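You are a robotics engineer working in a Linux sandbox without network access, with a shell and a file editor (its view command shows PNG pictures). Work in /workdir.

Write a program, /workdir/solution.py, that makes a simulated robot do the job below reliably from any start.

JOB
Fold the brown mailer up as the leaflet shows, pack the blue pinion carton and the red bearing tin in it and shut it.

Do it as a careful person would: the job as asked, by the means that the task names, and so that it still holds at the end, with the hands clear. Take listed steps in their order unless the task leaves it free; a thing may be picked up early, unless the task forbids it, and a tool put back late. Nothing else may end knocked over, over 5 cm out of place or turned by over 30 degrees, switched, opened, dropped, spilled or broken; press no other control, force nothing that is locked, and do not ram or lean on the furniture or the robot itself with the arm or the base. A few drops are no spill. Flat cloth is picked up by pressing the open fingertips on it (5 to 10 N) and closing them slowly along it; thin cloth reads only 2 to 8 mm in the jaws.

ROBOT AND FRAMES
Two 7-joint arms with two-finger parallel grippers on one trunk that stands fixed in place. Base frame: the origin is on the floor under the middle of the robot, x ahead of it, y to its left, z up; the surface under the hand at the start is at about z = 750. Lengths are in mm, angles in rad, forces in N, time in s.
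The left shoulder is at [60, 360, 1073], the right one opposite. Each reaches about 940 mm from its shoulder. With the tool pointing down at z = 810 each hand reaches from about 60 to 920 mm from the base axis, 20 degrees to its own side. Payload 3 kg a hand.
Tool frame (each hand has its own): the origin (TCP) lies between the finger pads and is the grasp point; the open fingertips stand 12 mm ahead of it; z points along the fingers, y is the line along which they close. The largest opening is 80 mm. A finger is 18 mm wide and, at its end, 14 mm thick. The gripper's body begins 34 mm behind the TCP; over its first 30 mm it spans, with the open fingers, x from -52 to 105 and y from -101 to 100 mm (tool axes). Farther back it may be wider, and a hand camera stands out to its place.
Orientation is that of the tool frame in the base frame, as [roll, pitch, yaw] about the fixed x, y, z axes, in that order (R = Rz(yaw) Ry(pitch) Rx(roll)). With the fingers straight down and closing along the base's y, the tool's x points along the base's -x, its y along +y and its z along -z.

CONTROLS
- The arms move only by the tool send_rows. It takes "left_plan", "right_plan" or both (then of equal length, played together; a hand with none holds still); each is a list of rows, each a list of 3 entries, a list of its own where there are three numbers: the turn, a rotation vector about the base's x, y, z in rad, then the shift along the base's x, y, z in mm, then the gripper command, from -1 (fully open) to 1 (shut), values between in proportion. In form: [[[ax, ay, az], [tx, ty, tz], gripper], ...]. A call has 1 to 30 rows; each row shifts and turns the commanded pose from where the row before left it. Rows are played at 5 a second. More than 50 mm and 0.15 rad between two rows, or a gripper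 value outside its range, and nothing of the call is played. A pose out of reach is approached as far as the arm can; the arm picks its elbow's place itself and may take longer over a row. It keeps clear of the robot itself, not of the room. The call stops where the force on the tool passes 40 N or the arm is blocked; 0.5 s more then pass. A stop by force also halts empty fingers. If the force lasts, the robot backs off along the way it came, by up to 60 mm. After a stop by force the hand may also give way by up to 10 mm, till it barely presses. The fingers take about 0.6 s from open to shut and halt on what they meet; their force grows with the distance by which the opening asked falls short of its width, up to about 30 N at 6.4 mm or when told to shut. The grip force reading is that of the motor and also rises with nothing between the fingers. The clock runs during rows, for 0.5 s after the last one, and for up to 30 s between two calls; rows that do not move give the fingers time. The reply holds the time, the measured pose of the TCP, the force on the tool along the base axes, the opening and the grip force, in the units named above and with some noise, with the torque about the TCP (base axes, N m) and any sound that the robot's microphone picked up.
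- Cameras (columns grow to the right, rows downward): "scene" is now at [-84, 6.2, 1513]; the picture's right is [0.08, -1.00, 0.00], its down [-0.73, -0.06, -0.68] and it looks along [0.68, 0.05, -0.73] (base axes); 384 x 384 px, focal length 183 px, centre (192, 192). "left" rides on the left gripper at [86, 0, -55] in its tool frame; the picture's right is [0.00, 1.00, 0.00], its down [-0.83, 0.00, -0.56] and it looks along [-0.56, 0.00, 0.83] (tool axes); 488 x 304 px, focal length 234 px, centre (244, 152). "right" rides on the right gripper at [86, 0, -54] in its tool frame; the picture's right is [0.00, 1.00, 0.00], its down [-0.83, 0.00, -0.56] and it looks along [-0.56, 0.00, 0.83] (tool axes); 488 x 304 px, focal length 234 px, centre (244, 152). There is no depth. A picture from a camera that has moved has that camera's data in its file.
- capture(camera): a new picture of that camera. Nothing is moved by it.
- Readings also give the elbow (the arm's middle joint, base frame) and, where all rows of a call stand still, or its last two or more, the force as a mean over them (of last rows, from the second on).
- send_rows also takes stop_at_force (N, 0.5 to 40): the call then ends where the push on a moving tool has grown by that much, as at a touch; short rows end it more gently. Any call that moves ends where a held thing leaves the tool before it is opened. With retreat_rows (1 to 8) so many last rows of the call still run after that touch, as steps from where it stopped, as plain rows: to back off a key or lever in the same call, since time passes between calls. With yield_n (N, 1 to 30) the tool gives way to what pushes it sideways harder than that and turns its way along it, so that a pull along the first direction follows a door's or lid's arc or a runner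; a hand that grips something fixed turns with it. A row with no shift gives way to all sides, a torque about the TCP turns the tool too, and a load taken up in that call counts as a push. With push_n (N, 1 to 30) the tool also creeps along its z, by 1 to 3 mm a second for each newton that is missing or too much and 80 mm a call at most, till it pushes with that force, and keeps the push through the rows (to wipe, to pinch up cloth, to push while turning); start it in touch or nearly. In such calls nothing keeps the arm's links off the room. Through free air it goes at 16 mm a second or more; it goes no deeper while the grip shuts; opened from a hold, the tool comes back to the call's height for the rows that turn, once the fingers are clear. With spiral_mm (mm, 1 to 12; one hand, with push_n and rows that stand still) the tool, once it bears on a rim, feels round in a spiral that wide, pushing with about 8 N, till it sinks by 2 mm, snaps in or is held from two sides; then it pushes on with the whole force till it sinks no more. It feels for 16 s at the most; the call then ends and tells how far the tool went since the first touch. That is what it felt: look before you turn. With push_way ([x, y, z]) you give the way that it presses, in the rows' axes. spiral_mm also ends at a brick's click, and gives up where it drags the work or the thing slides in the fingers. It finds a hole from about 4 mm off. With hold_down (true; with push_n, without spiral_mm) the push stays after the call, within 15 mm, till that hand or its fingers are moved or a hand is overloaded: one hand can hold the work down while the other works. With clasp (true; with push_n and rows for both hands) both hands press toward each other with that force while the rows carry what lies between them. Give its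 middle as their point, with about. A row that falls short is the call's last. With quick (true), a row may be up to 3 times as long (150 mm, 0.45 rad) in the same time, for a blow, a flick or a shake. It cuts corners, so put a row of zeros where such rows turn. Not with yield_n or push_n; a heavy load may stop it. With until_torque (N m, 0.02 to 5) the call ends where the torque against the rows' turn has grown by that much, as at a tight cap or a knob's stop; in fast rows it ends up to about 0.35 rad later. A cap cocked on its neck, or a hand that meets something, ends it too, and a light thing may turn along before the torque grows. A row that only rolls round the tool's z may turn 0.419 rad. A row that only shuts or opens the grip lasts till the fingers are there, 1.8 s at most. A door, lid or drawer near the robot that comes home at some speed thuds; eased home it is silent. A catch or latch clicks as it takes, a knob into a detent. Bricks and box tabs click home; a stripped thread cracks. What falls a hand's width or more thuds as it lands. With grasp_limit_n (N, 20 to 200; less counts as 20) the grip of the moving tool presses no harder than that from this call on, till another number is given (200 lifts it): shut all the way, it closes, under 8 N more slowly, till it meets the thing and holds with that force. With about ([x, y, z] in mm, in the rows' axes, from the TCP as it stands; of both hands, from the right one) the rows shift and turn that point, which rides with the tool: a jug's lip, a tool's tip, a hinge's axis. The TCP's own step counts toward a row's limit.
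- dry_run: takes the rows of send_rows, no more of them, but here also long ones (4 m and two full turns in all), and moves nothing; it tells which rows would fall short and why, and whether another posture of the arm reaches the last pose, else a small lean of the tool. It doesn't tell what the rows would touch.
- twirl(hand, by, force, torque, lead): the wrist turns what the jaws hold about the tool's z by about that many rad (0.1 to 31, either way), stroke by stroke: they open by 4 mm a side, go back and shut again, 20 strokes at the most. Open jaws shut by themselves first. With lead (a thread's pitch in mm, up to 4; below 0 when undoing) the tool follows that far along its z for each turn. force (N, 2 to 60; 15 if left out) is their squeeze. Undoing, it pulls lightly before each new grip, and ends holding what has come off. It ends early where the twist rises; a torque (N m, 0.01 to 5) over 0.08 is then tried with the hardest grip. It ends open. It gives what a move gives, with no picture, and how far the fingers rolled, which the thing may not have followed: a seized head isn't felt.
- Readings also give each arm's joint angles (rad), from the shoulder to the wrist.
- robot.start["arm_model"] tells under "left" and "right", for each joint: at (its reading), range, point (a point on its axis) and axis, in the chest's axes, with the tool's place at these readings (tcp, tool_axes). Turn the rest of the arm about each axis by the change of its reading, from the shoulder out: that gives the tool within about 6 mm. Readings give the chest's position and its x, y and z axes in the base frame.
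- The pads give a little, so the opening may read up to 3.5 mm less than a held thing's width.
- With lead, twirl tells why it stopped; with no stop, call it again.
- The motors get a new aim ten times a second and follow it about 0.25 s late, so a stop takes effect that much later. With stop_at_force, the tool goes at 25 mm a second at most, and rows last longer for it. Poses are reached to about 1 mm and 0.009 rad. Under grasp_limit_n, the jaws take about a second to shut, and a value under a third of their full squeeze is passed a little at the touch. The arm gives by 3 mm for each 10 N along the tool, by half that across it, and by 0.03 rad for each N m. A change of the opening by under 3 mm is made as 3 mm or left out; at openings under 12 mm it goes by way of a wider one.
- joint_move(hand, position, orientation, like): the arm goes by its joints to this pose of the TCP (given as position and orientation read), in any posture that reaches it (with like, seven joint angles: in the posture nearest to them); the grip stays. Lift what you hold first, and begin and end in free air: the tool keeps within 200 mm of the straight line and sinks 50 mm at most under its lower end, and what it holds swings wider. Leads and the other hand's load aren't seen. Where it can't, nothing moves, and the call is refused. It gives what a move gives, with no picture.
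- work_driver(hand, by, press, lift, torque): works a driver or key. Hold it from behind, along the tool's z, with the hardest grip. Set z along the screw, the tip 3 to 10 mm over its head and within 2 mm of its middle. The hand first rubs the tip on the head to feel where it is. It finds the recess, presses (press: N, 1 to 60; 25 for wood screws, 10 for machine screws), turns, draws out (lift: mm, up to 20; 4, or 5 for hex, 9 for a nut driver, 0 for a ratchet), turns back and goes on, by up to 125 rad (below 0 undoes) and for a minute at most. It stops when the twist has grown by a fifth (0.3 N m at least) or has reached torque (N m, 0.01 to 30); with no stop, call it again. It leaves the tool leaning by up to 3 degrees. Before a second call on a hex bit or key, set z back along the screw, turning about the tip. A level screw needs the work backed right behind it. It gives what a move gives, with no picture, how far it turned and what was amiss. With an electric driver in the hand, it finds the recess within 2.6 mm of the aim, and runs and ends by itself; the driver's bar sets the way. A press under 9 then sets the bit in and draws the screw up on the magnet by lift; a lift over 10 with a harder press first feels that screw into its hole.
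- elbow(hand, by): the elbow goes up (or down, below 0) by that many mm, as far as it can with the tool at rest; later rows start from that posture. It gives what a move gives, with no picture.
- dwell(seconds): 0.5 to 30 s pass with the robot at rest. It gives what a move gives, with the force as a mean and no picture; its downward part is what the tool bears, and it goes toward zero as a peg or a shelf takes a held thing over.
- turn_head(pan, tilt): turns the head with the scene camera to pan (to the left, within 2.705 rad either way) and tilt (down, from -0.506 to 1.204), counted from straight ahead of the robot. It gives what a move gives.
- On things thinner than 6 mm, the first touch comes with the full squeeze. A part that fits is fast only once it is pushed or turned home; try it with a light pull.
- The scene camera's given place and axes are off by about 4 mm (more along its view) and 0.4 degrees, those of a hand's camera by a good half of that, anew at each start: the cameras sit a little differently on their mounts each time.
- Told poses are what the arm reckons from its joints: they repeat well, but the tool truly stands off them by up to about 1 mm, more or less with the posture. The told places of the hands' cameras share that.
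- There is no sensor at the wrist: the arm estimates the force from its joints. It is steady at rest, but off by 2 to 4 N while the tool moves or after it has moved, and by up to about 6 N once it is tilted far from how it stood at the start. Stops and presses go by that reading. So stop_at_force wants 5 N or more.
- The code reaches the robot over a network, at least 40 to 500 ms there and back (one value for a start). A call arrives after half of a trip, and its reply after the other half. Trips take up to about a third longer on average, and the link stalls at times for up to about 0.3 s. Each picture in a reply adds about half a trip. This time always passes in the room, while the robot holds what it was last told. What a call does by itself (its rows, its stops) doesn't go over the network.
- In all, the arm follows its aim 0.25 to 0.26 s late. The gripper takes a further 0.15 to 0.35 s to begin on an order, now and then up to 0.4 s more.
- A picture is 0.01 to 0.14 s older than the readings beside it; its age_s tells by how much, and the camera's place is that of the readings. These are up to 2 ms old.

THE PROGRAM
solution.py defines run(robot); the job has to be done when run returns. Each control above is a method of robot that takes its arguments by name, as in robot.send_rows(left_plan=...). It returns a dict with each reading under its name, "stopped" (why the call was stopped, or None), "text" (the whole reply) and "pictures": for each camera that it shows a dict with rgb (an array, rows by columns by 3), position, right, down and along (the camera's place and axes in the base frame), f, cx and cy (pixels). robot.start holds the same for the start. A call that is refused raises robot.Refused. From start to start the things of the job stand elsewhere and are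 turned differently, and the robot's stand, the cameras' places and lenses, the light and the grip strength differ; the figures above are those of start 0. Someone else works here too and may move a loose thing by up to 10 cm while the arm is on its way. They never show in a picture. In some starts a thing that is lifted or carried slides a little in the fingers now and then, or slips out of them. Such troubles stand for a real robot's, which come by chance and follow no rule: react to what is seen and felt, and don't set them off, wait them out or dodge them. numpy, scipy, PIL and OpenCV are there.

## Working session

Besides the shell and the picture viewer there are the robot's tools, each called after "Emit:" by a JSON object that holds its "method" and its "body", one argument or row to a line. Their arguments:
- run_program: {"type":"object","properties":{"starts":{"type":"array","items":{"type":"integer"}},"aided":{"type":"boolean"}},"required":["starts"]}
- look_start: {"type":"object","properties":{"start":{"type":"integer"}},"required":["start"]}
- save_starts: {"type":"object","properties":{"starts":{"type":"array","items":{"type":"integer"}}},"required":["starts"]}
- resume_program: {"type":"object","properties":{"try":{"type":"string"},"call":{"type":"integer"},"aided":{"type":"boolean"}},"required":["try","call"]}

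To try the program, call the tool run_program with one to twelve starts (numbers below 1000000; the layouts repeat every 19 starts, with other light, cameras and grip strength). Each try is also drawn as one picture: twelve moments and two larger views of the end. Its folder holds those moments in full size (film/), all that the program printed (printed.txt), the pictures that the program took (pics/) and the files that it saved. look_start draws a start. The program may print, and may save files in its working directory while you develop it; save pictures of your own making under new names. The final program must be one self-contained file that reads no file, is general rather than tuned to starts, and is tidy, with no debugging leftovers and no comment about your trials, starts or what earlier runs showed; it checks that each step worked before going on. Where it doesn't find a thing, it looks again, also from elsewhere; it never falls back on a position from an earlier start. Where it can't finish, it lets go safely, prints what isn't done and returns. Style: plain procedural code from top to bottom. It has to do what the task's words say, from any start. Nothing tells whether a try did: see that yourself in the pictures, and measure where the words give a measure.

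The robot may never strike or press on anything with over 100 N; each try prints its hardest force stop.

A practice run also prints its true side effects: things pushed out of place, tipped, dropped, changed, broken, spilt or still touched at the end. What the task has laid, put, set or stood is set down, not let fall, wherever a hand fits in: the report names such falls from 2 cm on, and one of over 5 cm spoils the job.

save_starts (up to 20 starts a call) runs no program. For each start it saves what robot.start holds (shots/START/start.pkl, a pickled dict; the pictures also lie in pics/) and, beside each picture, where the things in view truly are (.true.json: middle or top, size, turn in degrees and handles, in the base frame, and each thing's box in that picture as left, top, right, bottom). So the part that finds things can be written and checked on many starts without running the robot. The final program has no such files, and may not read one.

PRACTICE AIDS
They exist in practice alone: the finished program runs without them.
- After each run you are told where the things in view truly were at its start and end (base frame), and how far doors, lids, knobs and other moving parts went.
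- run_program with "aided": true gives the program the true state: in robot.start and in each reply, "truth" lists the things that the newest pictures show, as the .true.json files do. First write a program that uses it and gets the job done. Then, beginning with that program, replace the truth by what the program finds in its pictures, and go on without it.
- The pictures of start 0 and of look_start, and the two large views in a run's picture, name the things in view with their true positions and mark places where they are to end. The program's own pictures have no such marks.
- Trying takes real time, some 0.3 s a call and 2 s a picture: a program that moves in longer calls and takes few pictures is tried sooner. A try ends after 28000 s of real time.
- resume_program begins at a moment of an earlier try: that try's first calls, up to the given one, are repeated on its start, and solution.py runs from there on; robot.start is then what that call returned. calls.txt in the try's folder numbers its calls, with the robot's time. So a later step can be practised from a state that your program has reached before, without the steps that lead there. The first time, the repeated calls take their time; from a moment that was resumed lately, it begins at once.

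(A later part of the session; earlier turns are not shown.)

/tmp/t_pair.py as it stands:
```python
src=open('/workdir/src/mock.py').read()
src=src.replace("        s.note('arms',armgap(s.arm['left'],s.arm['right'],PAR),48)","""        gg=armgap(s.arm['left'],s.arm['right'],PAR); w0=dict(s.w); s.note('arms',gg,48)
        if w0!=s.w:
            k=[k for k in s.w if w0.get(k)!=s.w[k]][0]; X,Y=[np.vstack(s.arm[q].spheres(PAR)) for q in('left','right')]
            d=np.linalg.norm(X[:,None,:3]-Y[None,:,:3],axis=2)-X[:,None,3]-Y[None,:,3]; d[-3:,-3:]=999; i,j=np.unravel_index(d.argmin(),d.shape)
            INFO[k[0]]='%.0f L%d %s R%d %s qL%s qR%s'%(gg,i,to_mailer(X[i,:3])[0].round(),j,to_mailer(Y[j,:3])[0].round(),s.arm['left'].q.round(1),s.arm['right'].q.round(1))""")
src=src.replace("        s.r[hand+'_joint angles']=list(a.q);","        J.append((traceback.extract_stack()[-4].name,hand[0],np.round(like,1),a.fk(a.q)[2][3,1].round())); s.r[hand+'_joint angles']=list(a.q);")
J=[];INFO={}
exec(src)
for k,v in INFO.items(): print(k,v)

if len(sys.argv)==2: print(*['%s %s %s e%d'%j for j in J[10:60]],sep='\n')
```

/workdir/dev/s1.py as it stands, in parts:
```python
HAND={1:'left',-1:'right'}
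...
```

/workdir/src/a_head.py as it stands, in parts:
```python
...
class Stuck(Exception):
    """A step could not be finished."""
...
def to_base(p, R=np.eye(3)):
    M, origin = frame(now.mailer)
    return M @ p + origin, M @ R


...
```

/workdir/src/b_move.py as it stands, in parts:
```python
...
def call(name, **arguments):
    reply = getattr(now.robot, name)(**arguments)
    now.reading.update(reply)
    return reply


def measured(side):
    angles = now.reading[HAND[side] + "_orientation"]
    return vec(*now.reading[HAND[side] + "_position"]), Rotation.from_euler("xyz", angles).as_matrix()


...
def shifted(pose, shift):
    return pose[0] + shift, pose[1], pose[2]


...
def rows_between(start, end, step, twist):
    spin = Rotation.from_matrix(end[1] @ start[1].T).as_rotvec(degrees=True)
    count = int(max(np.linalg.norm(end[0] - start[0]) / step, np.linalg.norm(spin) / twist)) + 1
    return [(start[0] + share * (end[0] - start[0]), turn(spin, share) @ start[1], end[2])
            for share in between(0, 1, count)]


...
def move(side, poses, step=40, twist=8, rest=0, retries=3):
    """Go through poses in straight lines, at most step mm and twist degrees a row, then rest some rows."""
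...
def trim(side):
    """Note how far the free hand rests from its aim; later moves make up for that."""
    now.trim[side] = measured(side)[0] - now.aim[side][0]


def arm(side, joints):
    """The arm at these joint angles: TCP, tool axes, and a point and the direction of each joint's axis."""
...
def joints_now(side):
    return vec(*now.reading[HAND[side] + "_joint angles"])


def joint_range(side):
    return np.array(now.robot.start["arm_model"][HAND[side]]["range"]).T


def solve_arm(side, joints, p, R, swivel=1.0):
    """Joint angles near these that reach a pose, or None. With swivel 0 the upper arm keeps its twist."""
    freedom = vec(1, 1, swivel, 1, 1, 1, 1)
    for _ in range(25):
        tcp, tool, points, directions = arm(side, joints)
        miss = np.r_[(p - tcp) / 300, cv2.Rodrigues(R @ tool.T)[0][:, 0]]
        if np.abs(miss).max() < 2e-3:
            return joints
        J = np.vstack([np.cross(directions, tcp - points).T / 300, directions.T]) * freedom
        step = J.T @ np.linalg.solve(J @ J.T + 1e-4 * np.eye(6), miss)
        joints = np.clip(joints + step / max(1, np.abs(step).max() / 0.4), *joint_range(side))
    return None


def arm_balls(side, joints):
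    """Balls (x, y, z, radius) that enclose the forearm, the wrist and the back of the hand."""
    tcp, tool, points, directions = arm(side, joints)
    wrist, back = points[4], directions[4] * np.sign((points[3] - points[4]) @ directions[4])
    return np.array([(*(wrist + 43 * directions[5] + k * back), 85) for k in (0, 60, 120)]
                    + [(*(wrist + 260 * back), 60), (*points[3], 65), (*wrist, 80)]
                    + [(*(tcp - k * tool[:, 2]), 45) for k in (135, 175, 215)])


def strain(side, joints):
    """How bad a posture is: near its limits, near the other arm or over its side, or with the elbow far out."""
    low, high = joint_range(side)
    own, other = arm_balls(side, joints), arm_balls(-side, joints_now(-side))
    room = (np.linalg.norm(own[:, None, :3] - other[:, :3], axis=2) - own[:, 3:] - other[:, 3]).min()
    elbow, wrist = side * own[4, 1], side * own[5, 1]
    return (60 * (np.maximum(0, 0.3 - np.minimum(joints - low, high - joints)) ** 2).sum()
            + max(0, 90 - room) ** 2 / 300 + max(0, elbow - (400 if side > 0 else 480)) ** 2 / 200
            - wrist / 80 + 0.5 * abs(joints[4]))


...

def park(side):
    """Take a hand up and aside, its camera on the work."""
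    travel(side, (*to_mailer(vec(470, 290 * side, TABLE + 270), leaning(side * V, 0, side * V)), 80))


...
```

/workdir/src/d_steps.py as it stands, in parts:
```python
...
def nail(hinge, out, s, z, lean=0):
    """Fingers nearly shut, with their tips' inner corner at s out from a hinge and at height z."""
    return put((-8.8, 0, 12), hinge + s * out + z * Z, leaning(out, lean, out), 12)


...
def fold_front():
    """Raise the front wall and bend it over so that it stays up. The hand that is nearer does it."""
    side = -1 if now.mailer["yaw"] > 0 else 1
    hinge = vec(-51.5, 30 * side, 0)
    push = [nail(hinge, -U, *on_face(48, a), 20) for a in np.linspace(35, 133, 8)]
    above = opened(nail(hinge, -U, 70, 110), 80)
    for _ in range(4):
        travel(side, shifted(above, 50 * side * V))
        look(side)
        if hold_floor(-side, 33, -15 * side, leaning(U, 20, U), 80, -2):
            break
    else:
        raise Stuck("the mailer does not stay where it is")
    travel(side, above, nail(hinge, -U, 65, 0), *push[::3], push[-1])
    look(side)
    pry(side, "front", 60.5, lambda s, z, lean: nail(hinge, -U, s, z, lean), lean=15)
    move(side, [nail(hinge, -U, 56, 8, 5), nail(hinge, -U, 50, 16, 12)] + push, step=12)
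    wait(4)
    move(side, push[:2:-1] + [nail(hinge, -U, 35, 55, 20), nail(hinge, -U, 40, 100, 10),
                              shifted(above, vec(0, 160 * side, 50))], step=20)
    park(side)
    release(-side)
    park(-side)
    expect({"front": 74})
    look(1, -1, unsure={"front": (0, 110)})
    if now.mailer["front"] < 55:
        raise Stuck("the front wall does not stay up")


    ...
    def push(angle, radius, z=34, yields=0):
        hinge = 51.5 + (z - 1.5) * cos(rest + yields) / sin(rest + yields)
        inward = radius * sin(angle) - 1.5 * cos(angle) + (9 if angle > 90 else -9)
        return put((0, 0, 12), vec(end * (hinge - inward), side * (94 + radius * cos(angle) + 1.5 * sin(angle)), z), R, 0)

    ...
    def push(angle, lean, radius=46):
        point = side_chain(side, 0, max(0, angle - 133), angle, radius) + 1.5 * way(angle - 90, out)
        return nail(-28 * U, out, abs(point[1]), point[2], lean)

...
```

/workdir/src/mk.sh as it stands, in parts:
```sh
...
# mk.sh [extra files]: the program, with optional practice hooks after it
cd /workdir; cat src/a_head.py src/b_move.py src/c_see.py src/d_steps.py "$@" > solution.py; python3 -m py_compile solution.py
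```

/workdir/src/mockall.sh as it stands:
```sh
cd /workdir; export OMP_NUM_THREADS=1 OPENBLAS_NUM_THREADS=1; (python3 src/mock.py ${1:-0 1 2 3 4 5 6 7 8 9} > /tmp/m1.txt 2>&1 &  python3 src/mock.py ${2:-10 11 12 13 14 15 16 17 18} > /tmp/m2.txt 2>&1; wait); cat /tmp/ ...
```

```bash
cd /workdir; python3 - <<'EOF'
s=open('src/b_move.py').read()
i=s.index('def solve_arm');j=s.index('def arm_balls')
s=s[:i]+'''def solve_arm(side, joints, p, R):
    """Joint angles near these that reach a pose, or None."""
    for _ in range(20):
        tcp, tool, points, directions = arm(side, joints)
        miss = np.r_[(p - tcp) / 300, cv2.Rodrigues(R @ tool.T)[0][:, 0]]
        if np.abs(miss).max() < 3e-3:
            return joints
        J = np.vstack([np.cross(directions, tcp - points).T / 300, directions.T])
        step = J.T @ np.linalg.solve(J @ J.T + 1e-4 * np.eye(6), miss)
        joints = np.clip(joints + step / max(1, np.abs(step).max() / 0.4), *joint_range(side))
    return None


'''+s[j:]
i=s.index('def strain');j=s.index('def park')
s=s[:i]+'''def strain(side, joints, other):
    """How bad a posture is: near its limits, near the other arm or over its side, or with the elbow far out."""
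    low, high = joint_range(side)
    own = arm_balls(side, joints)
    room = (np.linalg.norm(own[:, None, :3] - other[:, :3], axis=2) - own[:, 3:] - other[:, 3]).min()
    elbow, wrist = side * own[4, 1], side * own[5, 1]
    return (40 * (np.maximum(0, 0.3 - np.minimum(joints - low, high - joints)) ** 2).sum()
            + max(0, 90 - room) ** 2 / 300 + max(0, elbow - (400 if side > 0 else 520)) ** 2 / 200
            - wrist / 40 - elbow / 300)


def posture(side, path):
    """The best joint angles for the start of a path in the base frame, given how the arm will follow it."""
    other, before = arm_balls(-side, joints_now(-side)), joints_now(side)
    midway = (measured(side)[0] + path[0][0]) / 2
    seeds = [vec(0.7 - twist, lean, twist, 2.4, *wrist, roll) for twist in (-0.5, 0, 0.5, 1, 1.5) for lean in (0.6,)
             for wrist in ((0, 0.7), (1.6, 0.4), (-1.6, 0.4), (-0.5, -0.3)) for roll in (-2.6, -0.8, 1)]
    choices = {}
    for seed in [before] + seeds:
        first = joints = solve_arm(side, seed, *path[0][:2])
        if first is None or any(np.abs(first - known).max() < 0.25 for known in choices):
            continue
        detour = np.linalg.norm(arm(side, (first + before) / 2)[0] - midway)
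        worst, effort = strain(side, first, other), 0.2 * np.abs(first - before).max() + (detour / 60) ** 2
        for p, R, _ in path[1:]:
            last, joints = joints, solve_arm(side, joints, p, R)
            if joints is None:
                worst += 100
                break
            worst, effort = max(worst, strain(side, joints, other)), effort + 0.5 * ((joints - last) ** 2).sum()
        choices[tuple(first.tolist())] = worst + effort
    if not choices:
        raise Stuck(f"the {HAND[side]} hand cannot reach where it has to work")
    return list(min(choices, key=choices.get))


def travel(side, pose, *ahead):
    """Go through free air to a pose, in a posture that suits the poses ahead."""
    p, R = to_base(*pose[:2])
    path = [(p, R, 0)]
    for later in ahead:
        path += rows_between(path[-1], (*to_base(*later[:2]), 0), 60, 15)
    now.trim[side] = np.zeros(3)
    try:
        reply = call("joint_move", hand=HAND[side], position=p.tolist(), like=posture(side, path),
                     orientation=Rotation.from_matrix(R).as_euler("xyz").tolist())
        now.aim[side] = (*(measured(side) if reply["stopped"] else (p, R)), now.aim[side][2])
    except now.robot.Refused:
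        pass
    if now.aim[side][2] != pose[2] or np.linalg.norm(now.aim[side][0] - p) > 0.1:
        move(side, [pose])


'''+s[j:]
s=s.replace("vec(0.7 - twist, lean, twist, 2.4, *wrist, roll) for twist in (-0.5, 0, 0.5, 1, 1.5) for lean in (0.6,)","vec(0.7 - twist, 0.6, twist, 2.4, *wrist, roll) for twist in (-0.5, 0, 0.5, 1, 1.5)")
open('src/b_move.py','w').write(s)
s=open('src/d_steps.py').read()
s=s.replace("""    move(side, push[:2:-1] + [nail(hinge, -U, 35, 55, 20), nail(hinge, -U, 40, 100, 10),
                              shifted(above, vec(0, 160 * side, 50))], step=20)
""","""    move(side, push[:2:-1] + [nail(hinge, -U, 35, 55, 20), nail(hinge, -U, 45, 130, 5)], step=20)
""").replace("*push[::3], push[-1])","*push[::3], push[-1], push[3], above)")
open('src/d_steps.py','w').write(s)
EOF
time src/mockall.sh "0 4 5 7" "9 10 12 15"; python3 /tmp/t_pair.py 5 | tail -n +2 | sed -E 's/ +/ /g' | grep -v -E "park|fold_ears|_side . . 0.5 -0.1" | head -40
```

```text
0 at 410 -60 fold_front:arms=24 park:arms=36 take_front:rJdev=-92 take_front:lJdev=-92 fold_ear:rj4=1 raise_side:wall=22 fold_left_side:rJdev=-81 take_front:Jbox=-1 fold_wing:rJdev=-93
4 at 456 -35 fold_front:arms=37 take_front:lJdev=-72 pry:shirt=-2 raise_side:shirt=-5 roll_side:shirt=-1 take_front:Jbox=-1 pack:shirt=-8 pack:rJdev=-71 fold_wing:Jbox=12
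5 at 434 0 fold_front:arms=20 pry:arms=47 park:arms=21 raise_side:wall=34 raise_side:arms=40 roll_side:arms=36 fold_wing:Jbox=11 fold_lid_flaps:rJdev=-76
7 at 410 -35 fold_front:arms=46 hold_floor:rJdev=-74 hold_floor:Jbox=-1 fold_ear:rj4=3 roll_side:lJdev=-82 roll_side:shirt=-1 raise_side:arms=43 roll_side:arms=32 pack:shirt=0 fold_wing:rJdev=-103 fold_wing:Jbox=8
9 at 480 -50 fold_front:arms=25 take_front:rJdev=-79 take_front:Jbox=-1 fold_wing:rJdev=-73
10 at 470 -15 fold_front:arms=44 take_front:rJdev=-78 hold_floor:rJdev=-72 take_front:Jbox=-1
12 at 439 -30 fold_front:arms=45 hold_floor:Jbox=-1 take_front:lJdev=-77 pry:shirt=-2 raise_side:shirt=-2 roll_side:shirt=2 fold_right_side:lJdev=-101 pack:shirt=-1
15 at 480 50 fold_front:arms=18 pry:arms=45 park:arms=38 take_front:rJdev=-87 fold_back:Jbox=11 raise_side:arms=42 roll_side:arms=40 pack:shirt=2 fold_wing:rJdev=-74 fold_wing:wall=26
fold_front 20 L10 [-112. -28. 211.] R0 [ 26. -71. 231.] qL[ 1.7 -0. -0.9 2.7 -0.2 0.4 1. ] qR[-0.2 0.9 0.9 2. -0.6 0.9 -2.1]
pry 47 L9 [-118. 30. 226.] R0 [ 26. -71. 231.] qL[ 0.9 0.4 0. 2.6 -0. 0.1 0.9] qR[-0.2 0.9 0.9 2. -0.6 0.9 -2.1]
raise_side 40 L6 [-104. 108. 267.] R9 [ -0. -9. 319.] qL[ 0.6 0.3 0.2 2.5 1.9 0.4 -2.7] qR[-0.4 0.5 1.1 2.3 -0.8 1. 1.3]
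roll_side 36 L6 [-104. 108. 267.] R0 [-96. -92. 252.] qL[ 0.6 0.3 0.2 2.5 1.9 0.4 -2.7] qR[ 0.6 0.4 0. 2.5 -0. 0.3 0.7]
hold_floor r [-0.4 0.7 1.1 2.1 -0.4 1. -2.1] e-384
fold_front l [ 0.9 -0. 0. 2.7 0. 0.4 0.9] e294
take_front r [-1. 0.5 1.3 2.9 -0.7 -0.1 -0.5] e-453
fold_back l [-0.2 0.8 0.9 1.7 -0.6 1. -0.7] e354
hold_floor r [-0.6 0.6 1.3 2.5 -1.1 0.8 1.5] e-411
fold_back l [ 0.3 0.7 0.3 1.5 -0.2 0.9 -0.9] e252
fold_back l [ 1.3 -0.2 -0.8 2.6 -0.2 0.7 -0.9] e379
take_front l [ 0.1 -0.1 0.6 2.7 1.6 0.4 -2.3] e306
fold_ear r [-1.6 0.6 1.8 2.9 -0.7 0.5 1. ] e-516
fold_ear r [-0.9 0.6 1.3 2.3 -0.8 0.8 1. ] e-467
ears_in l [ 1.3 -0.2 -0.8 2.6 -0.2 0.7 -0.9] e379
take_front r [-1. 0.6 1.3 2.8 -0.7 -0. -0.6] e-472
fold_ear l [-0.2 -0.3 0.8 2.9 0.9 0.5 -0.2] e296
fold_ear l [-0.4 0.2 0.8 2.4 -0.3 0.6 0.6] e358
raise_side l [-0.1 -0.1 0.5 2.8 0.1 0.4 -1.2] e325
raise_side l [-1.2 0.3 1.6 2.6 -0.6 0.6 0.9] e419
raise_side l [-1.9 0.2 2.3 2.6 -0.2 0.7 -0.9] e379
fold_left_side r [-1.3 0.5 1.8 2.5 -0.7 0.9 -0.6] e-474
hold_ears r [-1. 0.7 1.5 2.5 -0.8 0.7 -0.5] e-497
roll_side l [-0.8 -0.1 0.9 2.7 1.4 1. -1. ] e333
fold_left_side r [-1.3 0.6 1.8 2.5 -0.7 0.9 -0.6] e-492
take_front l [ 0.6 -0. 0.1 2.7 1.5 0.4 -2.3] e311
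raise_side r [-1.3 0.5 1.6 2.7 -1. 0.6 -0.5] e-489
raise_side r [-1.2 0.6 1.5 2.6 -0.9 0.7 1.1] e-482
raise_side r [-1.4 0.5 1.8 2.5 -0.6 0.8 -0.6] e-467
roll_side r [-1.5 0.7 1.6 2.8 0.7 0.4 -0.6] e-548
fold_right_side l [ 1.3 -0.2 -0.8 2.6 -0.2 0.7 -0.9] e379
fold_right_side r [ 1.6 -0.3 -1.2 2.5 -0.4 0.8 -0.8] e-419
pack l [ 1.4 -0. -1.2 2.5 -0.1 0.6 0.2] e356
pack l [ 0.2 0.1 0. 2.4 -0.1 0.7 0.7] e338
pack l [-0.6 0.4 1.3 2.3 -0.6 0.8 -0.4] e371
pack r [-1.1 0.2 1.5 2.5 -0.4 0.7 0.6] e-404
pack r [-1. 0.6 1.4 2.3 -0.9 0.9 -0.6] e-496
pack r [-0.7 0.6 1.4 2.3 -0.8 0.9 -0.3] e-413
fold_lid_flaps l [ 1.3 -0.2 -0.8 2.6 -0.2 0.7 -0.9] e379
take_front r [-1. 0.6 1.4 2.8 -0.5 -0. -0.8] e-468
real	0m47.479s
user	1m31.582s
sys	0m0.817s
```

```bash
cd /workdir; ls; ls src runs | head -100; wc -l src/*.py; cat src/a_head.py
```

```text
__pycache__
dev
m.png
m2.png
m3.png
pics
rect.py
runs
shots
solution.py
src
start0
t1.py
t2.py
runs:
002_start0
003_start5
004_start5
005_start5
006_start5
007_start5
008_start5
009_start12
009_start5
010_start5
011_start12
011_start5
012_start12
012_start13
012_start16
012_start5
013_start0
014_start12
014_start13
014_start5
015_start12
015_start13
015_start5
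016_start12
016_start13
016_start5
017_start5
018_start12
018_start13
018_start5
019_start12
019_start13
019_start5
020_start17
020_start5
021_start5
022_start5
023_start5
024_start5
025_start5
026_start5
027_start5
028_start5
029_start5
030_start5
031_start5
032_start5
033_start5
034_start5
035_start5
036_start5
037_start5
038_start5
039_start5

src:
a_head.py
b_move.py
c_see.py
cfg.sh
d_steps.py
hook.py
mk.sh
mock.py
mockall.sh
  166 src/a_head.py
  208 src/b_move.py
  251 src/c_see.py
  691 src/d_steps.py
   92 src/hook.py
   64 src/mock.py
 1472 total
"""Fold the brown mailer, pack the pinion carton and the bearing tin in it, and shut it.

Lengths are in mm and angles in degrees. Moves are planned in the mailer's frame: its origin is on
the table under the middle of the floor panel, u points to the lid, v to the left and z up.
A side is 1 (left) or -1 (right) and names both a half of the mailer and the hand that works there.
"""
import re
from types import SimpleNamespace

import cv2
import numpy as np
from scipy.spatial.transform import Rotation

TABLE = 750.0
HAND = {1: "left", -1: "right"}
U, V, Z = np.eye(3)

# What the program knows: readings, commanded poses, camera corrections and the state of the things.
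now = SimpleNamespace(robot=None, reading={}, aim={}, trim={}, holding={}, mount={}, grey={},
                      mailer={}, spread={}, items={})


class Stuck(Exception):
    """A step could not be finished."""


# ---------------------------------------------------------------- small geometry

def vec(*parts):
    return np.array(parts, float)


def unit(v):
    return v / np.linalg.norm(v, axis=-1, keepdims=True)


def cos(angle):
    return np.cos(np.radians(angle))


def sin(angle):
    return np.sin(np.radians(angle))


def turn(axis, angle):
    return cv2.Rodrigues(np.radians(angle) * np.asarray(axis, float))[0]


def way(angle, level=U):
    """The direction that rises by angle from a level one."""
    return cos(angle) * level + sin(angle) * Z


def between(a, b, count):
    """Equal steps from a (left out) to b."""
    return np.linspace(a, b, count + 1)[1:]


def axes(z, x):
    """Tool axes with the fingers along z and the camera's side as near to x as can be."""
    z = unit(z)
    x = unit(x - z * (x @ z))
    return np.stack([x, np.cross(z, x), z], axis=1)


def leaning(towards, angle, camera):
    """Fingers down, with the hand leaning by angle towards a level direction."""
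    return axes(-way(90 - angle, towards), camera)


UPRIGHT = axes(-Z, -U)


def frame(state):
    return turn(Z, state["yaw"]), vec(state["x"], state["y"], TABLE + state.get("z", 0))


def to_base(p, R=np.eye(3)):
    M, origin = frame(now.mailer)
    return M @ p + origin, M @ R


def to_mailer(p, R=np.eye(3)):
    M, origin = frame(now.mailer)
    return M.T @ (p - origin), M.T @ R


# ---------------------------------------------------------------- shapes of the things

def slab(outline, height=3.0, parent=None, hinge=(0, 0), out=U, skip=()):
    """A convex flat part with its bounding planes and points along its rims.

    It turns on its parent about the line through hinge, square to out. Rim points within a
    circle of skip (u, v, radius) are left out: notches and tabs there are not modelled.
    """
    corners = cv2.convexHull(np.float32(outline))[:, 0].astype(float)
    corners = np.c_[corners, np.zeros(len(corners))]
    planes, rims = [(*-Z, 0), (*Z, height)], []
    for a, b in zip(corners, np.roll(corners, -1, axis=0)):
        along = unit(b - a)
        normal = np.cross(along, Z)
        planes.append((*normal, normal @ a))
        count = max(1, round(np.linalg.norm(b - a) / 4))
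        for p in between(a, b, count) - (b - a) / count / 2:
            if all(np.hypot(p[0] - u, p[1] - v) > radius for u, v, radius in skip):
                rims += [(p, along, normal, -Z), (p + height * Z, along, normal, Z)]
    return SimpleNamespace(corners=np.vstack([corners, corners + height * Z]), planes=np.array(planes),
                           rims=np.array(rims), parent=parent, hinge=vec(*hinge, 1.5), axis=np.cross(out, Z))


def both_halves(half):
    return half + [(u, -v) for u, v in half]


def mailer_shape():
    """The panels of the flat blank; each panel's angle is its fold against its parent."""
    shape = {
        "floor": slab(both_halves([(-51.5, 83.2), (51.5, 83.2)])),
        "front": slab(both_halves([(-51.5, 80.3), (-112.4, 80.3)]), 3, "floor", (-51.5, 0), -U, [(-112, 0, 15)]),
        "back": slab(both_halves([(51.5, 80.3), (112.5, 80.3)]), 3, "floor", (51.5, 0), U),
        "lid": slab(both_halves([(112.5, 73), (212.1, 73)]), 3, "back", (112.5, 0), U),
        "tuck": slab(both_halves([(212.1, 68)] + [(245.6 + 22 * sin(a), 46 + 22 * cos(a))
                                                  for a in range(0, 91, 18)]), 3, "lid", (212.1, 0), U)}
    ear = [(55, 80), (55, 127.7), (94.8, 127.7), (110, 102), (110, 80)]
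    parts = [("front ear", "front", [(-u, v) for u, v in ear]),
             ("back ear", "back", ear),
             ("outer wall", "floor", [(-53.3, 83.2), (53.3, 83.2), (-53.3, 144.2), (53.3, 144.2)]),
             ("wall top", "{} outer wall", [(-49.5, 144.2), (49.5, 144.2), (-49.5, 151.1), (49.5, 151.1)]),
             ("inner wall", "{} wall top", [(-49.5, 151.1), (49.5, 151.1), (-46, 211), (46, 211)]),
             ("wing", "lid", [(114.3, 72), (117.6, 84), (125.8, 98.5), (139.4, 112.3), (157.5, 124.3), (187.8, 124.3),
                              (207, 72)])]
    for side, hand in HAND.items():
        for name, parent, outline in parts:
            outline = [(u, side * v) for u, v in outline]
            shape[f"{hand} {name}"] = slab(outline, 3, parent.format(hand), outline[0], side * V,
                                           [(0, side * 211, 12)])
    return shape


MAILER = mailer_shape()
CARTON = {"carton": slab(both_halves([(-37.5, 24), (37.5, 24)]), 18)}
TIN = {"tin": slab([(25 * cos(a), 25 * sin(a)) for a in range(0, 360, 15)], 7)}


def placed(shape, state):
    """Axes and origin in the base frame of each part of a thing."""
    poses = {}
    for name, part in shape.items():
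        if part.parent is None:
            poses[name] = frame(state)
        else:
            R, t = poses[part.parent]
            fold = turn(part.axis, state[name])
            poses[name] = R @ fold, R @ (part.hinge - fold @ part.hinge) + t
    return list(poses.values())


def block(xs, ys, zs):
    return np.array([(x, y, z) for x in xs for y in ys for z in zs], float)


def hand_blocks(gap):
    """Corners of convex blocks that enclose a hand, in tool axes."""
    finger = np.vstack([block((-10, 10), (-1, 16), (13,)), block((-12, 12), (-1, 28), (-24, -36))]) + gap / 2 * V
    return [finger, finger * (1, -1, 1), block((-24, 24), (-104, 104), (-33, -100)),
            block((20, 112), (-17, 17), (-42, -95)), block((-50, 62), (-62, 62), (-100, -270))]
```

```bash
cd /workdir; cat src/b_move.py
```

```text
# ---------------------------------------------------------------- moving
# A pose is (TCP, tool axes, opening of the fingers).

def call(name, **arguments):
    reply = getattr(now.robot, name)(**arguments)
    now.reading.update(reply)
    return reply


def measured(side):
    angles = now.reading[HAND[side] + "_orientation"]
    return vec(*now.reading[HAND[side] + "_position"]), Rotation.from_euler("xyz", angles).as_matrix()


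def aimed(side):
    p, R, gap = now.aim[side]
    return (*to_mailer(p + now.trim[side], R), gap)


def force(side):
    return frame(now.mailer)[0].T @ now.reading[HAND[side] + "_force"]


def opening(side):
    return now.reading[HAND[side] + "_finger_gap"]


def put(part, point, R, gap):
    """The pose that has a part of the hand (in tool axes) at a point."""
    return point - R @ vec(*part), R, gap


def shifted(pose, shift):
    return pose[0] + shift, pose[1], pose[2]


def opened(pose, gap):
    return pose[0], pose[1], gap


def backed(pose, distance):
    return shifted(pose, -distance * pose[1][:, 2])


def rows_between(start, end, step, twist):
    spin = Rotation.from_matrix(end[1] @ start[1].T).as_rotvec(degrees=True)
    count = int(max(np.linalg.norm(end[0] - start[0]) / step, np.linalg.norm(spin) / twist)) + 1
    return [(start[0] + share * (end[0] - start[0]), turn(spin, share) @ start[1], end[2])
            for share in between(0, 1, count)]


def play(side, path, retries):
    """Send a path in the base frame, and take it up again after a stop by force. Gives the replies' text."""
    text = ""
    while path:
        rows = path[:30]
        plan = [[Rotation.from_matrix(R @ R0.T).as_rotvec().tolist(), (p - p0).tolist(), float(1 - gap / 40)]
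                for (p0, R0, _), (p, R, gap) in zip([now.aim[side]] + rows, rows)]
        reply = call("send_rows", **{HAND[side] + "_plan": plan})
        text += reply["text"]
        now.aim[side] = rows[-1]
        if "out of reach" in reply["text"]:
            now.aim[side] = (*measured(side), rows[-1][2])
            if np.linalg.norm(measured(side)[0] - rows[-1][0]) > 15:
                raise Stuck(f"the {HAND[side]} hand cannot get to where it has to work")
        if not reply["stopped"]:
            path = path[30:]
            continue
        for each in HAND:
            now.aim[each] = (*measured(each), now.aim[each][2])
        if -side in now.holding and retries >= 0:
            play(-side, rows_between(now.aim[-side], now.holding[-side], 2, 8), -1)
        if retries <= 0:
            break
        retries -= 1
        row = re.search(r"row (\d+)", reply["stopped"])
        path = path[max(0, int(row[1]) - 2) if row else 0:]
        path = rows_between(now.aim[side], path[0], 8, 8) + path[1:]
    return text


def move(side, poses, step=40, twist=8, rest=0, retries=3):
    """Go through poses in straight lines, at most step mm and twist degrees a row, then rest some rows."""
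    path = [now.aim[side]]
    for p, R, gap in poses:
        p, R = to_base(p, R)
        path += rows_between(path[-1], (p - now.trim[side], R, gap), step, twist)
    return play(side, path[1:] + path[-1:] * rest, retries)


def grip(side, *gaps):
    """Open or shut the fingers by stages where the hand is."""
    move(side, [opened(aimed(side), gap) for gap in gaps], rest=4)


def lift(side, height):
    move(side, [shifted(aimed(side), height * Z)])


def trim(side):
    """Note how far the free hand rests from its aim; later moves make up for that."""
    now.trim[side] = measured(side)[0] - now.aim[side][0]


def arm(side, joints):
    """The arm at these joint angles: TCP, tool axes, and a point and the direction of each joint's axis."""
    model = now.robot.start["arm_model"][HAND[side]]
    R, t, points, directions = np.eye(3), vec(*now.robot.start["chest position"]), [], []
    for point, axis, angle in zip(np.array(model["point"]), unit(np.array(model["axis"])), joints - model["at"]):
        points.append(R @ point + t)
        directions.append(R @ axis)
        spin = turn(axis, np.degrees(angle))
        R, t = R @ spin, t + R @ (point - spin @ point)
    return R @ model["tcp"] + t, R @ np.array(model["tool_axes"]).T, np.array(points), np.array(directions)


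def joints_now(side):
    return vec(*now.reading[HAND[side] + "_joint angles"])


def joint_range(side):
    return np.array(now.robot.start["arm_model"][HAND[side]]["range"]).T


def solve_arm(side, joints, p, R):
    """Joint angles near these that reach a pose, or None."""
    for _ in range(20):
        tcp, tool, points, directions = arm(side, joints)
        miss = np.r_[(p - tcp) / 300, cv2.Rodrigues(R @ tool.T)[0][:, 0]]
        if np.abs(miss).max() < 3e-3:
            return joints
        J = np.vstack([np.cross(directions, tcp - points).T / 300, directions.T])
        step = J.T @ np.linalg.solve(J @ J.T + 1e-4 * np.eye(6), miss)
        joints = np.clip(joints + step / max(1, np.abs(step).max() / 0.4), *joint_range(side))
    return None


def arm_balls(side, joints):
    """Balls (x, y, z, radius) that enclose the forearm, the wrist and the back of the hand."""
    tcp, tool, points, directions = arm(side, joints)
    wrist, back = points[4], directions[4] * np.sign((points[3] - points[4]) @ directions[4])
    return np.array([(*(wrist + 43 * directions[5] + k * back), 85) for k in (0, 60, 120)]
                    + [(*(wrist + 260 * back), 60), (*points[3], 65), (*wrist, 80)]
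                    + [(*(tcp - k * tool[:, 2]), 45) for k in (135, 175, 215)])


def strain(side, joints, other):
    """How bad a posture is: near its limits, near the other arm or over its side, or with the elbow far out."""
    low, high = joint_range(side)
    own = arm_balls(side, joints)
    room = (np.linalg.norm(own[:, None, :3] - other[:, :3], axis=2) - own[:, 3:] - other[:, 3]).min()
    elbow, wrist = side * own[4, 1], side * own[5, 1]
    return (40 * (np.maximum(0, 0.3 - np.minimum(joints - low, high - joints)) ** 2).sum()
            + max(0, 90 - room) ** 2 / 300 + max(0, elbow - (400 if side > 0 else 520)) ** 2 / 200
            - wrist / 40 - elbow / 300)


def posture(side, path):
    """The best joint angles for the start of a path in the base frame, given how the arm will follow it."""
    other, before = arm_balls(-side, joints_now(-side)), joints_now(side)
    midway = (measured(side)[0] + path[0][0]) / 2
    seeds = [vec(0.7 - twist, 0.6, twist, 2.4, *wrist, roll) for twist in (-0.5, 0, 0.5, 1, 1.5)
             for wrist in ((0, 0.7), (1.6, 0.4), (-1.6, 0.4), (-0.5, -0.3)) for roll in (-2.6, -0.8, 1)]
    choices = {}
    for seed in [before] + seeds:
        first = joints = solve_arm(side, seed, *path[0][:2])
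        if first is None or any(np.abs(first - known).max() < 0.25 for known in choices):
            continue
        detour = np.linalg.norm(arm(side, (first + before) / 2)[0] - midway)
        worst, effort = strain(side, first, other), 0.2 * np.abs(first - before).max() + (detour / 60) ** 2
        for p, R, _ in path[1:]:
            last, joints = joints, solve_arm(side, joints, p, R)
            if joints is None:
                worst += 100
                break
            worst, effort = max(worst, strain(side, joints, other)), effort + 0.5 * ((joints - last) ** 2).sum()
        choices[tuple(first.tolist())] = worst + effort
    if not choices:
        raise Stuck(f"the {HAND[side]} hand cannot reach where it has to work")
    return list(min(choices, key=choices.get))


def travel(side, pose, *ahead):
    """Go through free air to a pose, in a posture that suits the poses ahead."""
    p, R = to_base(*pose[:2])
    path = [(p, R, 0)]
    for later in ahead:
        path += rows_between(path[-1], (*to_base(*later[:2]), 0), 60, 15)
    now.trim[side] = np.zeros(3)
    try:
        reply = call("joint_move", hand=HAND[side], position=p.tolist(), like=posture(side, path),
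                     orientation=Rotation.from_matrix(R).as_euler("xyz").tolist())
        now.aim[side] = (*(measured(side) if reply["stopped"] else (p, R)), now.aim[side][2])
    except now.robot.Refused:
        pass
    if now.aim[side][2] != pose[2] or np.linalg.norm(now.aim[side][0] - p) > 0.1:
        move(side, [pose])


def park(side):
    """Take a hand up and aside, its camera on the work."""
    travel(side, (*to_mailer(vec(470, 290 * side, TABLE + 270), leaning(side * V, 0, side * V)), 80))


def wait(seconds):
    call("dwell", seconds=seconds)
```

```bash
cd /workdir; cat src/c_see.py
```

```text
# ---------------------------------------------------------------- seeing

def camera_of(pic, mount):
    """Axes (right, down, along) and place of a picture's camera, corrected by how it sits on its mount."""
    return pic.axes @ turn(mount[3:6], 1), pic.place + pic.axes @ mount[:3]


def project(pic, points, mount=None):
    R, place = camera_of(pic, now.mount[pic.camera] if mount is None else mount)
    seen = (points - place) @ R
    return seen[..., :2] / np.maximum(seen[..., 2:], 5) * pic.f + pic.centre


def sample(image, pixels):
    """Values of an image at pixels, given as an array of rows by columns by 2."""
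    return cv2.remap(image, np.float32(pixels), None, cv2.INTER_LINEAR)


def in_view(pic, pixels):
    return sample(pic.clear, pixels[None])[0] > 0.99


def cover(pic, blocks, mount=None):
    """Mask of the pixels that convex blocks cover."""
    mask = np.zeros(pic.rgb.shape[:2], np.uint8)
    for corners in blocks:
        if ((corners - pic.place) @ pic.axes[:, 2]).min() > 5:
            pixels = np.clip(project(pic, corners, mount), -5000, 5000)
            cv2.fillConvexPoly(mask, cv2.convexHull(np.int32(pixels * 16)), 1, shift=4)
    return mask


def chroma(rgb):
    """Warmth (red against blue) and greenness of each pixel, whatever its brightness."""
    r, g, b = np.moveaxis(np.log(cv2.GaussianBlur(np.float32(rgb), (0, 0), 0.8) + 4), 2, 0)
    return np.dstack([r - b, 2 * g - r - b])


def develop(camera, shot):
    """A picture with its camera's data, the pixels clear of the hands and maps of the three colours."""
    pic = SimpleNamespace(camera=camera, rgb=np.asarray(shot["rgb"]), place=vec(*shot["position"]), f=shot["f"],
                          axes=np.array([shot["right"], shot["down"], shot["along"]], float).T,
                          centre=vec(shot["cx"], shot["cy"]) - 0.5)
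    hands = []
    for side, hand in HAND.items():
        p, R = measured(side)
        hands += [corners @ R.T + p for corners in hand_blocks(now.reading[hand + "_finger_gap"])]
    hidden = cv2.dilate(cover(pic, hands), np.ones((3, 3) if camera == "scene" else (15, 15), np.uint8))
    pic.clear = np.float32(np.pad(1 - hidden[3:-3, 3:-3], 3))
    tint = chroma(pic.rgb)
    warm, green = np.moveaxis(tint - table_tint(pic, tint), 2, 0)
    pic.light = np.log(cv2.GaussianBlur(np.float32(pic.rgb).mean(axis=2), (0, 0), 0.7) + 6)
    pic.colour = {"brown": np.clip(warm / 0.5, 0, 1) * np.clip(3 - np.abs(green - 0.15 * warm) / 0.2, 0, 1),
                  "blue": np.clip(-warm / 0.7, 0, 1),
                  "red": np.clip(-green / 0.8, 0, 1) * np.clip(warm / 0.5, 0, 1)}
    return pic


def table_tint(pic, tint):
    """The colour cast of a camera: the commonest cool tint on the table, around the mailer once that is known."""
    x, y = (now.mailer["x"] + 140, now.mailer["y"]) if now.mailer else (600, 0)
    spots = block(x + np.arange(-200, 170, 6), y + np.arange(-280, 280, 6), (TABLE,))
    pixels = project(pic, spots)
    tints = sample(tint, pixels[None])[0][in_view(pic, pixels)]
    if len(tints) > 1500 or pic.camera not in now.grey:
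        tints = tints if len(tints) > 100 else tint.reshape(-1, 2)
        cool = tints[np.abs(tints[:, 0] - np.percentile(tints[:, 0], 20)) < 0.15]
        now.grey[pic.camera] = np.median(cool, axis=0)
    return np.float32(now.grey[pic.camera])


def first_hit(shape, poses, place, rays):
    """For each ray from place: how far along it the thing begins, and with which part (-1: none)."""
    nearest, which = np.full(len(rays), np.inf), np.full(len(rays), -1)
    for index, (part, (R, t)) in enumerate(zip(shape.values(), poses)):
        normals = part.planes[:, :3] @ R.T
        speed = rays @ normals.T + 1e-12
        reach = (part.planes[:, 3] - normals @ (place - t)) / speed
        enter = np.where(speed < 0, reach, 0).max(axis=1)
        hit = (enter < np.where(speed > 0, reach, np.inf).min(axis=1)) & (enter < nearest)
        nearest[hit], which[hit] = enter[hit], index
    return nearest, which


def outline(shape, state, pic, mount=None):
    """The points of a thing that make an edge as seen from a picture's camera.

    Gives for each its part, its place on that part and in the base frame, the way out of the part
    across the view, the last two also in the picture, and whether the background lies beyond it
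    (free) rather than another part.
    """
    mount = now.mount[pic.camera] if mount is None else mount
    place = camera_of(pic, mount)[1]
    poses = placed(shape, state)
    parts = np.concatenate([np.full(len(part.rims), i) for i, part in enumerate(shape.values())])
    own = np.vstack([part.rims[:, 0] for part in shape.values()])
    rims = np.vstack([part.rims @ R.T + np.outer((1, 0, 0, 0), t) for part, (R, t) in zip(shape.values(), poses)])
    grazed = (((rims[:, :1] - place) * rims[:, 2:]).sum(axis=2)).prod(axis=1) < 0
    parts, own, (points, along, normal, face) = parts[grazed], own[grazed], np.moveaxis(rims[grazed], 1, 0)
    rays = points - place
    out = unit(np.cross(rays, along))
    out *= np.sign((out * (normal + face)).sum(axis=1))[:, None]
    aside = out * np.linalg.norm(rays, axis=1, keepdims=True) / pic.f
    depth = first_hit(shape, poses, place, rays - 0.3 * aside)[0]
    beyond, other = first_hit(shape, poses, place, rays + 1.5 * aside)
    free = (other < 0) & (first_hit(shape, poses, place, rays + 4 * aside)[1] < 0)
    flush = np.abs((np.array([R[:, 2] for R, _ in poses])[other] * face).sum(axis=1)) > 0.9
    keep = (depth > 0.985) & (free | (other >= 0) & (beyond > 0.985) & ~(flush & (beyond < 1.03)))
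    pixels = project(pic, points[keep], mount)
    return SimpleNamespace(parts=parts[keep], own=own[keep], points=points[keep], out=out[keep], free=free[keep],
                           pixels=pixels, across=unit(project(pic, (points + out)[keep], mount) - pixels))


def edge_offsets(pic, colour, line, reach):
    """How far out of each outline point, in pixels, the picture has its edge, and how clear that is (0 to 1)."""
    steps = np.arange(-reach - 2, reach + 2.1, 0.5)
    pixels = line.pixels[:, None] + steps[:, None] * line.across[:, None]
    tone, light, clear = (sample(image, pixels) for image in (pic.colour[colour], pic.light, pic.clear))
    strength = np.where(line.free[:, None], (tone[:, :-6] - tone[:, 6:]) / 0.5,
                        np.abs(light[:, 1:-5] - light[:, 5:-1]) / 0.4) * (np.minimum(clear[:, :-6], clear[:, 6:]) > 0.99)
    left, middle, right = strength[:, :-2], strength[:, 1:-1], strength[:, 2:]
    steps = steps[4:-4]
    peaks = np.minimum(middle, 1) * (middle >= left) * (middle > right) * np.exp(-0.7 * (steps / reach) ** 2)
    best = np.arange(len(peaks)), peaks.argmax(axis=1)
    bend = np.maximum(2 * middle[best] - left[best] - right[best], 1e-3)
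    offsets = steps[best[1]] + np.clip(0.25 * (right[best] - left[best]) / bend, -0.25, 0.25)
    return offsets, np.clip((np.minimum(middle[best], 1) - 0.2) / 0.8, 0, 1) * (peaks[best] > 0)


def agreement(shape, colour, state, pics):
    """The share of a thing's outline against the background that the pictures bear out, and its length."""
    found = []
    for pic in pics:
        line = outline(shape, state, pic)
        offsets, clarity = edge_offsets(pic, colour, line, 3)
        found += list(((np.abs(offsets) < 2) & (clarity > 0.15))[line.free & in_view(pic, line.pixels)])
    return sum(found) / max(len(found), 20), len(found)


def refine(shape, colour, state, pics, spread, calibrate=False, reaches=(14, 10, 7, 5, 3, 3, 2)):
    """Least squares fit of a thing's edges to the pictures.

    spread tells for each entry of state how far it may be off. With calibrate, the place, turn
    and edge bias of each camera are fitted too. Gives the new state.
    """
    names = list(spread)
    cameras = sorted({pic.camera for pic in pics}) if calibrate else []
    scale = np.r_[list(spread.values()), [2.5, 2.5, 2.5, 0.25, 0.25, 0.25, 0.5] * len(cameras)]
    change = np.zeros(len(scale))

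    def unpack(change):
        moved = {**state, **{name: state[name] + d for name, d in zip(names, change)}}
        return moved, {**now.mount, **dict(zip(cameras, change[len(names):].reshape(-1, 7)))}

    def shifts(change, lines):
        moved, mounts = unpack(change)
        R, t = map(np.array, zip(*placed(shape, moved)))
        result = []
        for pic, line in zip(pics, lines):
            points = np.einsum("nij,nj->ni", R[line.parts], line.own) + t[line.parts]
            pixels = project(pic, points, mounts[pic.camera])
            result.append(((pixels - line.pixels) * line.across).sum(axis=1) + mounts[pic.camera][6] * line.free)
        return np.concatenate(result)

    for reach in reaches:
        moved, mounts = unpack(change)
        lines = [outline(shape, moved, pic, mounts[pic.camera]) for pic in pics]
        offsets, clarity = np.hstack([edge_offsets(pic, colour, line, reach) for pic, line in zip(pics, lines)])
        trust = clarity * np.where(np.concatenate([line.free for line in lines]), 1, 0.15 * (reach <= 5))
        base = shifts(change, lines)
        slopes = np.array([(shifts(change + 0.1 * d, lines) - base) / 0.1 for d in np.eye(len(scale))]).T
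        step = np.zeros(len(scale))
        for _ in range(5):
            weight = trust / (1 + ((offsets - base - slopes @ step) / (0.3 * reach)) ** 2) / (0.5 + 0.4 * reach) ** 2
            step = np.linalg.solve(slopes.T * weight @ slopes + np.diag(scale ** -2.0),
                                   slopes.T * weight @ (offsets - base) - change / scale ** 2)
        change = change + step
    moved, now.mount = unpack(change)
    return moved


def search(shape, colour, state, pics, distance, swing):
    """The best fit of a thing anywhere within a distance and a swing of state."""
    origin = frame(state)[1]
    shifts = np.arange(-distance, distance + 1, 8)
    grid = block(shifts, shifts, (0,))
    yaws = np.arange(-swing, swing + 1, 5)
    scores = np.zeros((len(yaws), len(grid)))
    for pic in pics:
        line = outline(shape, state, pic)
        chosen = np.flatnonzero(line.free)[::1 + line.free.sum() // 80]
        for row, yaw in zip(scores, yaws):
            inside, outside = (project(pic, (line.points + by * line.out - origin)[chosen] @ turn(Z, yaw).T
                                       + origin + grid[:, None]) for by in (-8, 8))
            row += ((sample(pic.colour[colour], inside) - sample(pic.colour[colour], outside))
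                    * sample(pic.clear, inside) * sample(pic.clear, outside)).sum(axis=1)
    fits = []
    for _ in range(3):
        turned, spot = np.unravel_index(scores.argmax(), scores.shape)
        scores[:, np.linalg.norm(grid - grid[spot], axis=1) < 30] = -np.inf
        guess = {**state, "x": state["x"] + grid[spot, 0], "y": state["y"] + grid[spot, 1],
                 "yaw": state["yaw"] + yaws[turned]}
        fits.append(refine(shape, colour, guess, pics, {"x": 10, "y": 10, "yaw": 6 if swing else 0.01}))
    return max(fits, key=lambda fit: agreement(shape, colour, fit, pics)[0])


def fold_score(state, pics):
    """How well the mailer in this state fills the brown of the pictures and nothing else."""
    blocks = [part.corners @ R.T + t for part, (R, t) in zip(MAILER.values(), placed(MAILER, state))]
    return sum(float((cover(pic, blocks) * pic.clear * (pic.colour["brown"] - 0.45)).sum()) for pic in pics)


def pictures(*cameras):
    return [develop(camera, call("capture", camera=camera)["pictures"][camera]) for camera in cameras]


def expect(folds, spread=8):
    """Note the angles that a step should have left, and how far off they may be."""
    now.mailer.update(folds)
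    now.spread.update(dict.fromkeys(folds, spread))


def fit_mailer(state, pics, unsure):
    """Fit place and folds; unsure gives the range of angles to try for folds that may not have come off."""
    if unsure:
        state = refine(MAILER, "brown", state, pics, {"x": 3, "y": 3, "yaw": 2}, reaches=(7, 4))
    for name, (low, high) in list(unsure.items()) * min(len(unsure), 2):
        tries = [{**state, name: angle} for angle in range(low, high + 1, 4)]
        state = max(tries, key=lambda s: fold_score(s, pics) - abs(s[name] - now.mailer[name]))
    return refine(MAILER, "brown", state, pics, {"x": 5, "y": 5, "yaw": 3, **now.spread, **dict.fromkeys(unsure, 6)})


def look(*sides, unsure={}):
    """Fit the mailer to new pictures from these hands. Gives how far it is from where it was thought to be."""
    cameras = [HAND[side] for side in sides]
    pics = pictures(*cameras)
    state = fit_mailer(now.mailer, pics, unsure)
    for more in (["scene"], list(HAND.values()), None):
        share, length = agreement(MAILER, "brown", state, pics)
        if share > 0.7 and length > 25:
            break
        if more is None:
            raise Stuck("the mailer cannot be made out in the pictures")
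        pics += pictures(*more)
        state = fit_mailer(search(MAILER, "brown", now.mailer, pics, 130, 45), pics, unsure)
    moved = np.linalg.norm(frame(state)[1] - frame(now.mailer)[1]) + abs(state["yaw"] - now.mailer["yaw"])
    now.mailer = state
    now.spread = {name: min(spread, 3) for name, spread in {**now.spread, **dict.fromkeys(unsure, 3)}.items()}
    return moved
```

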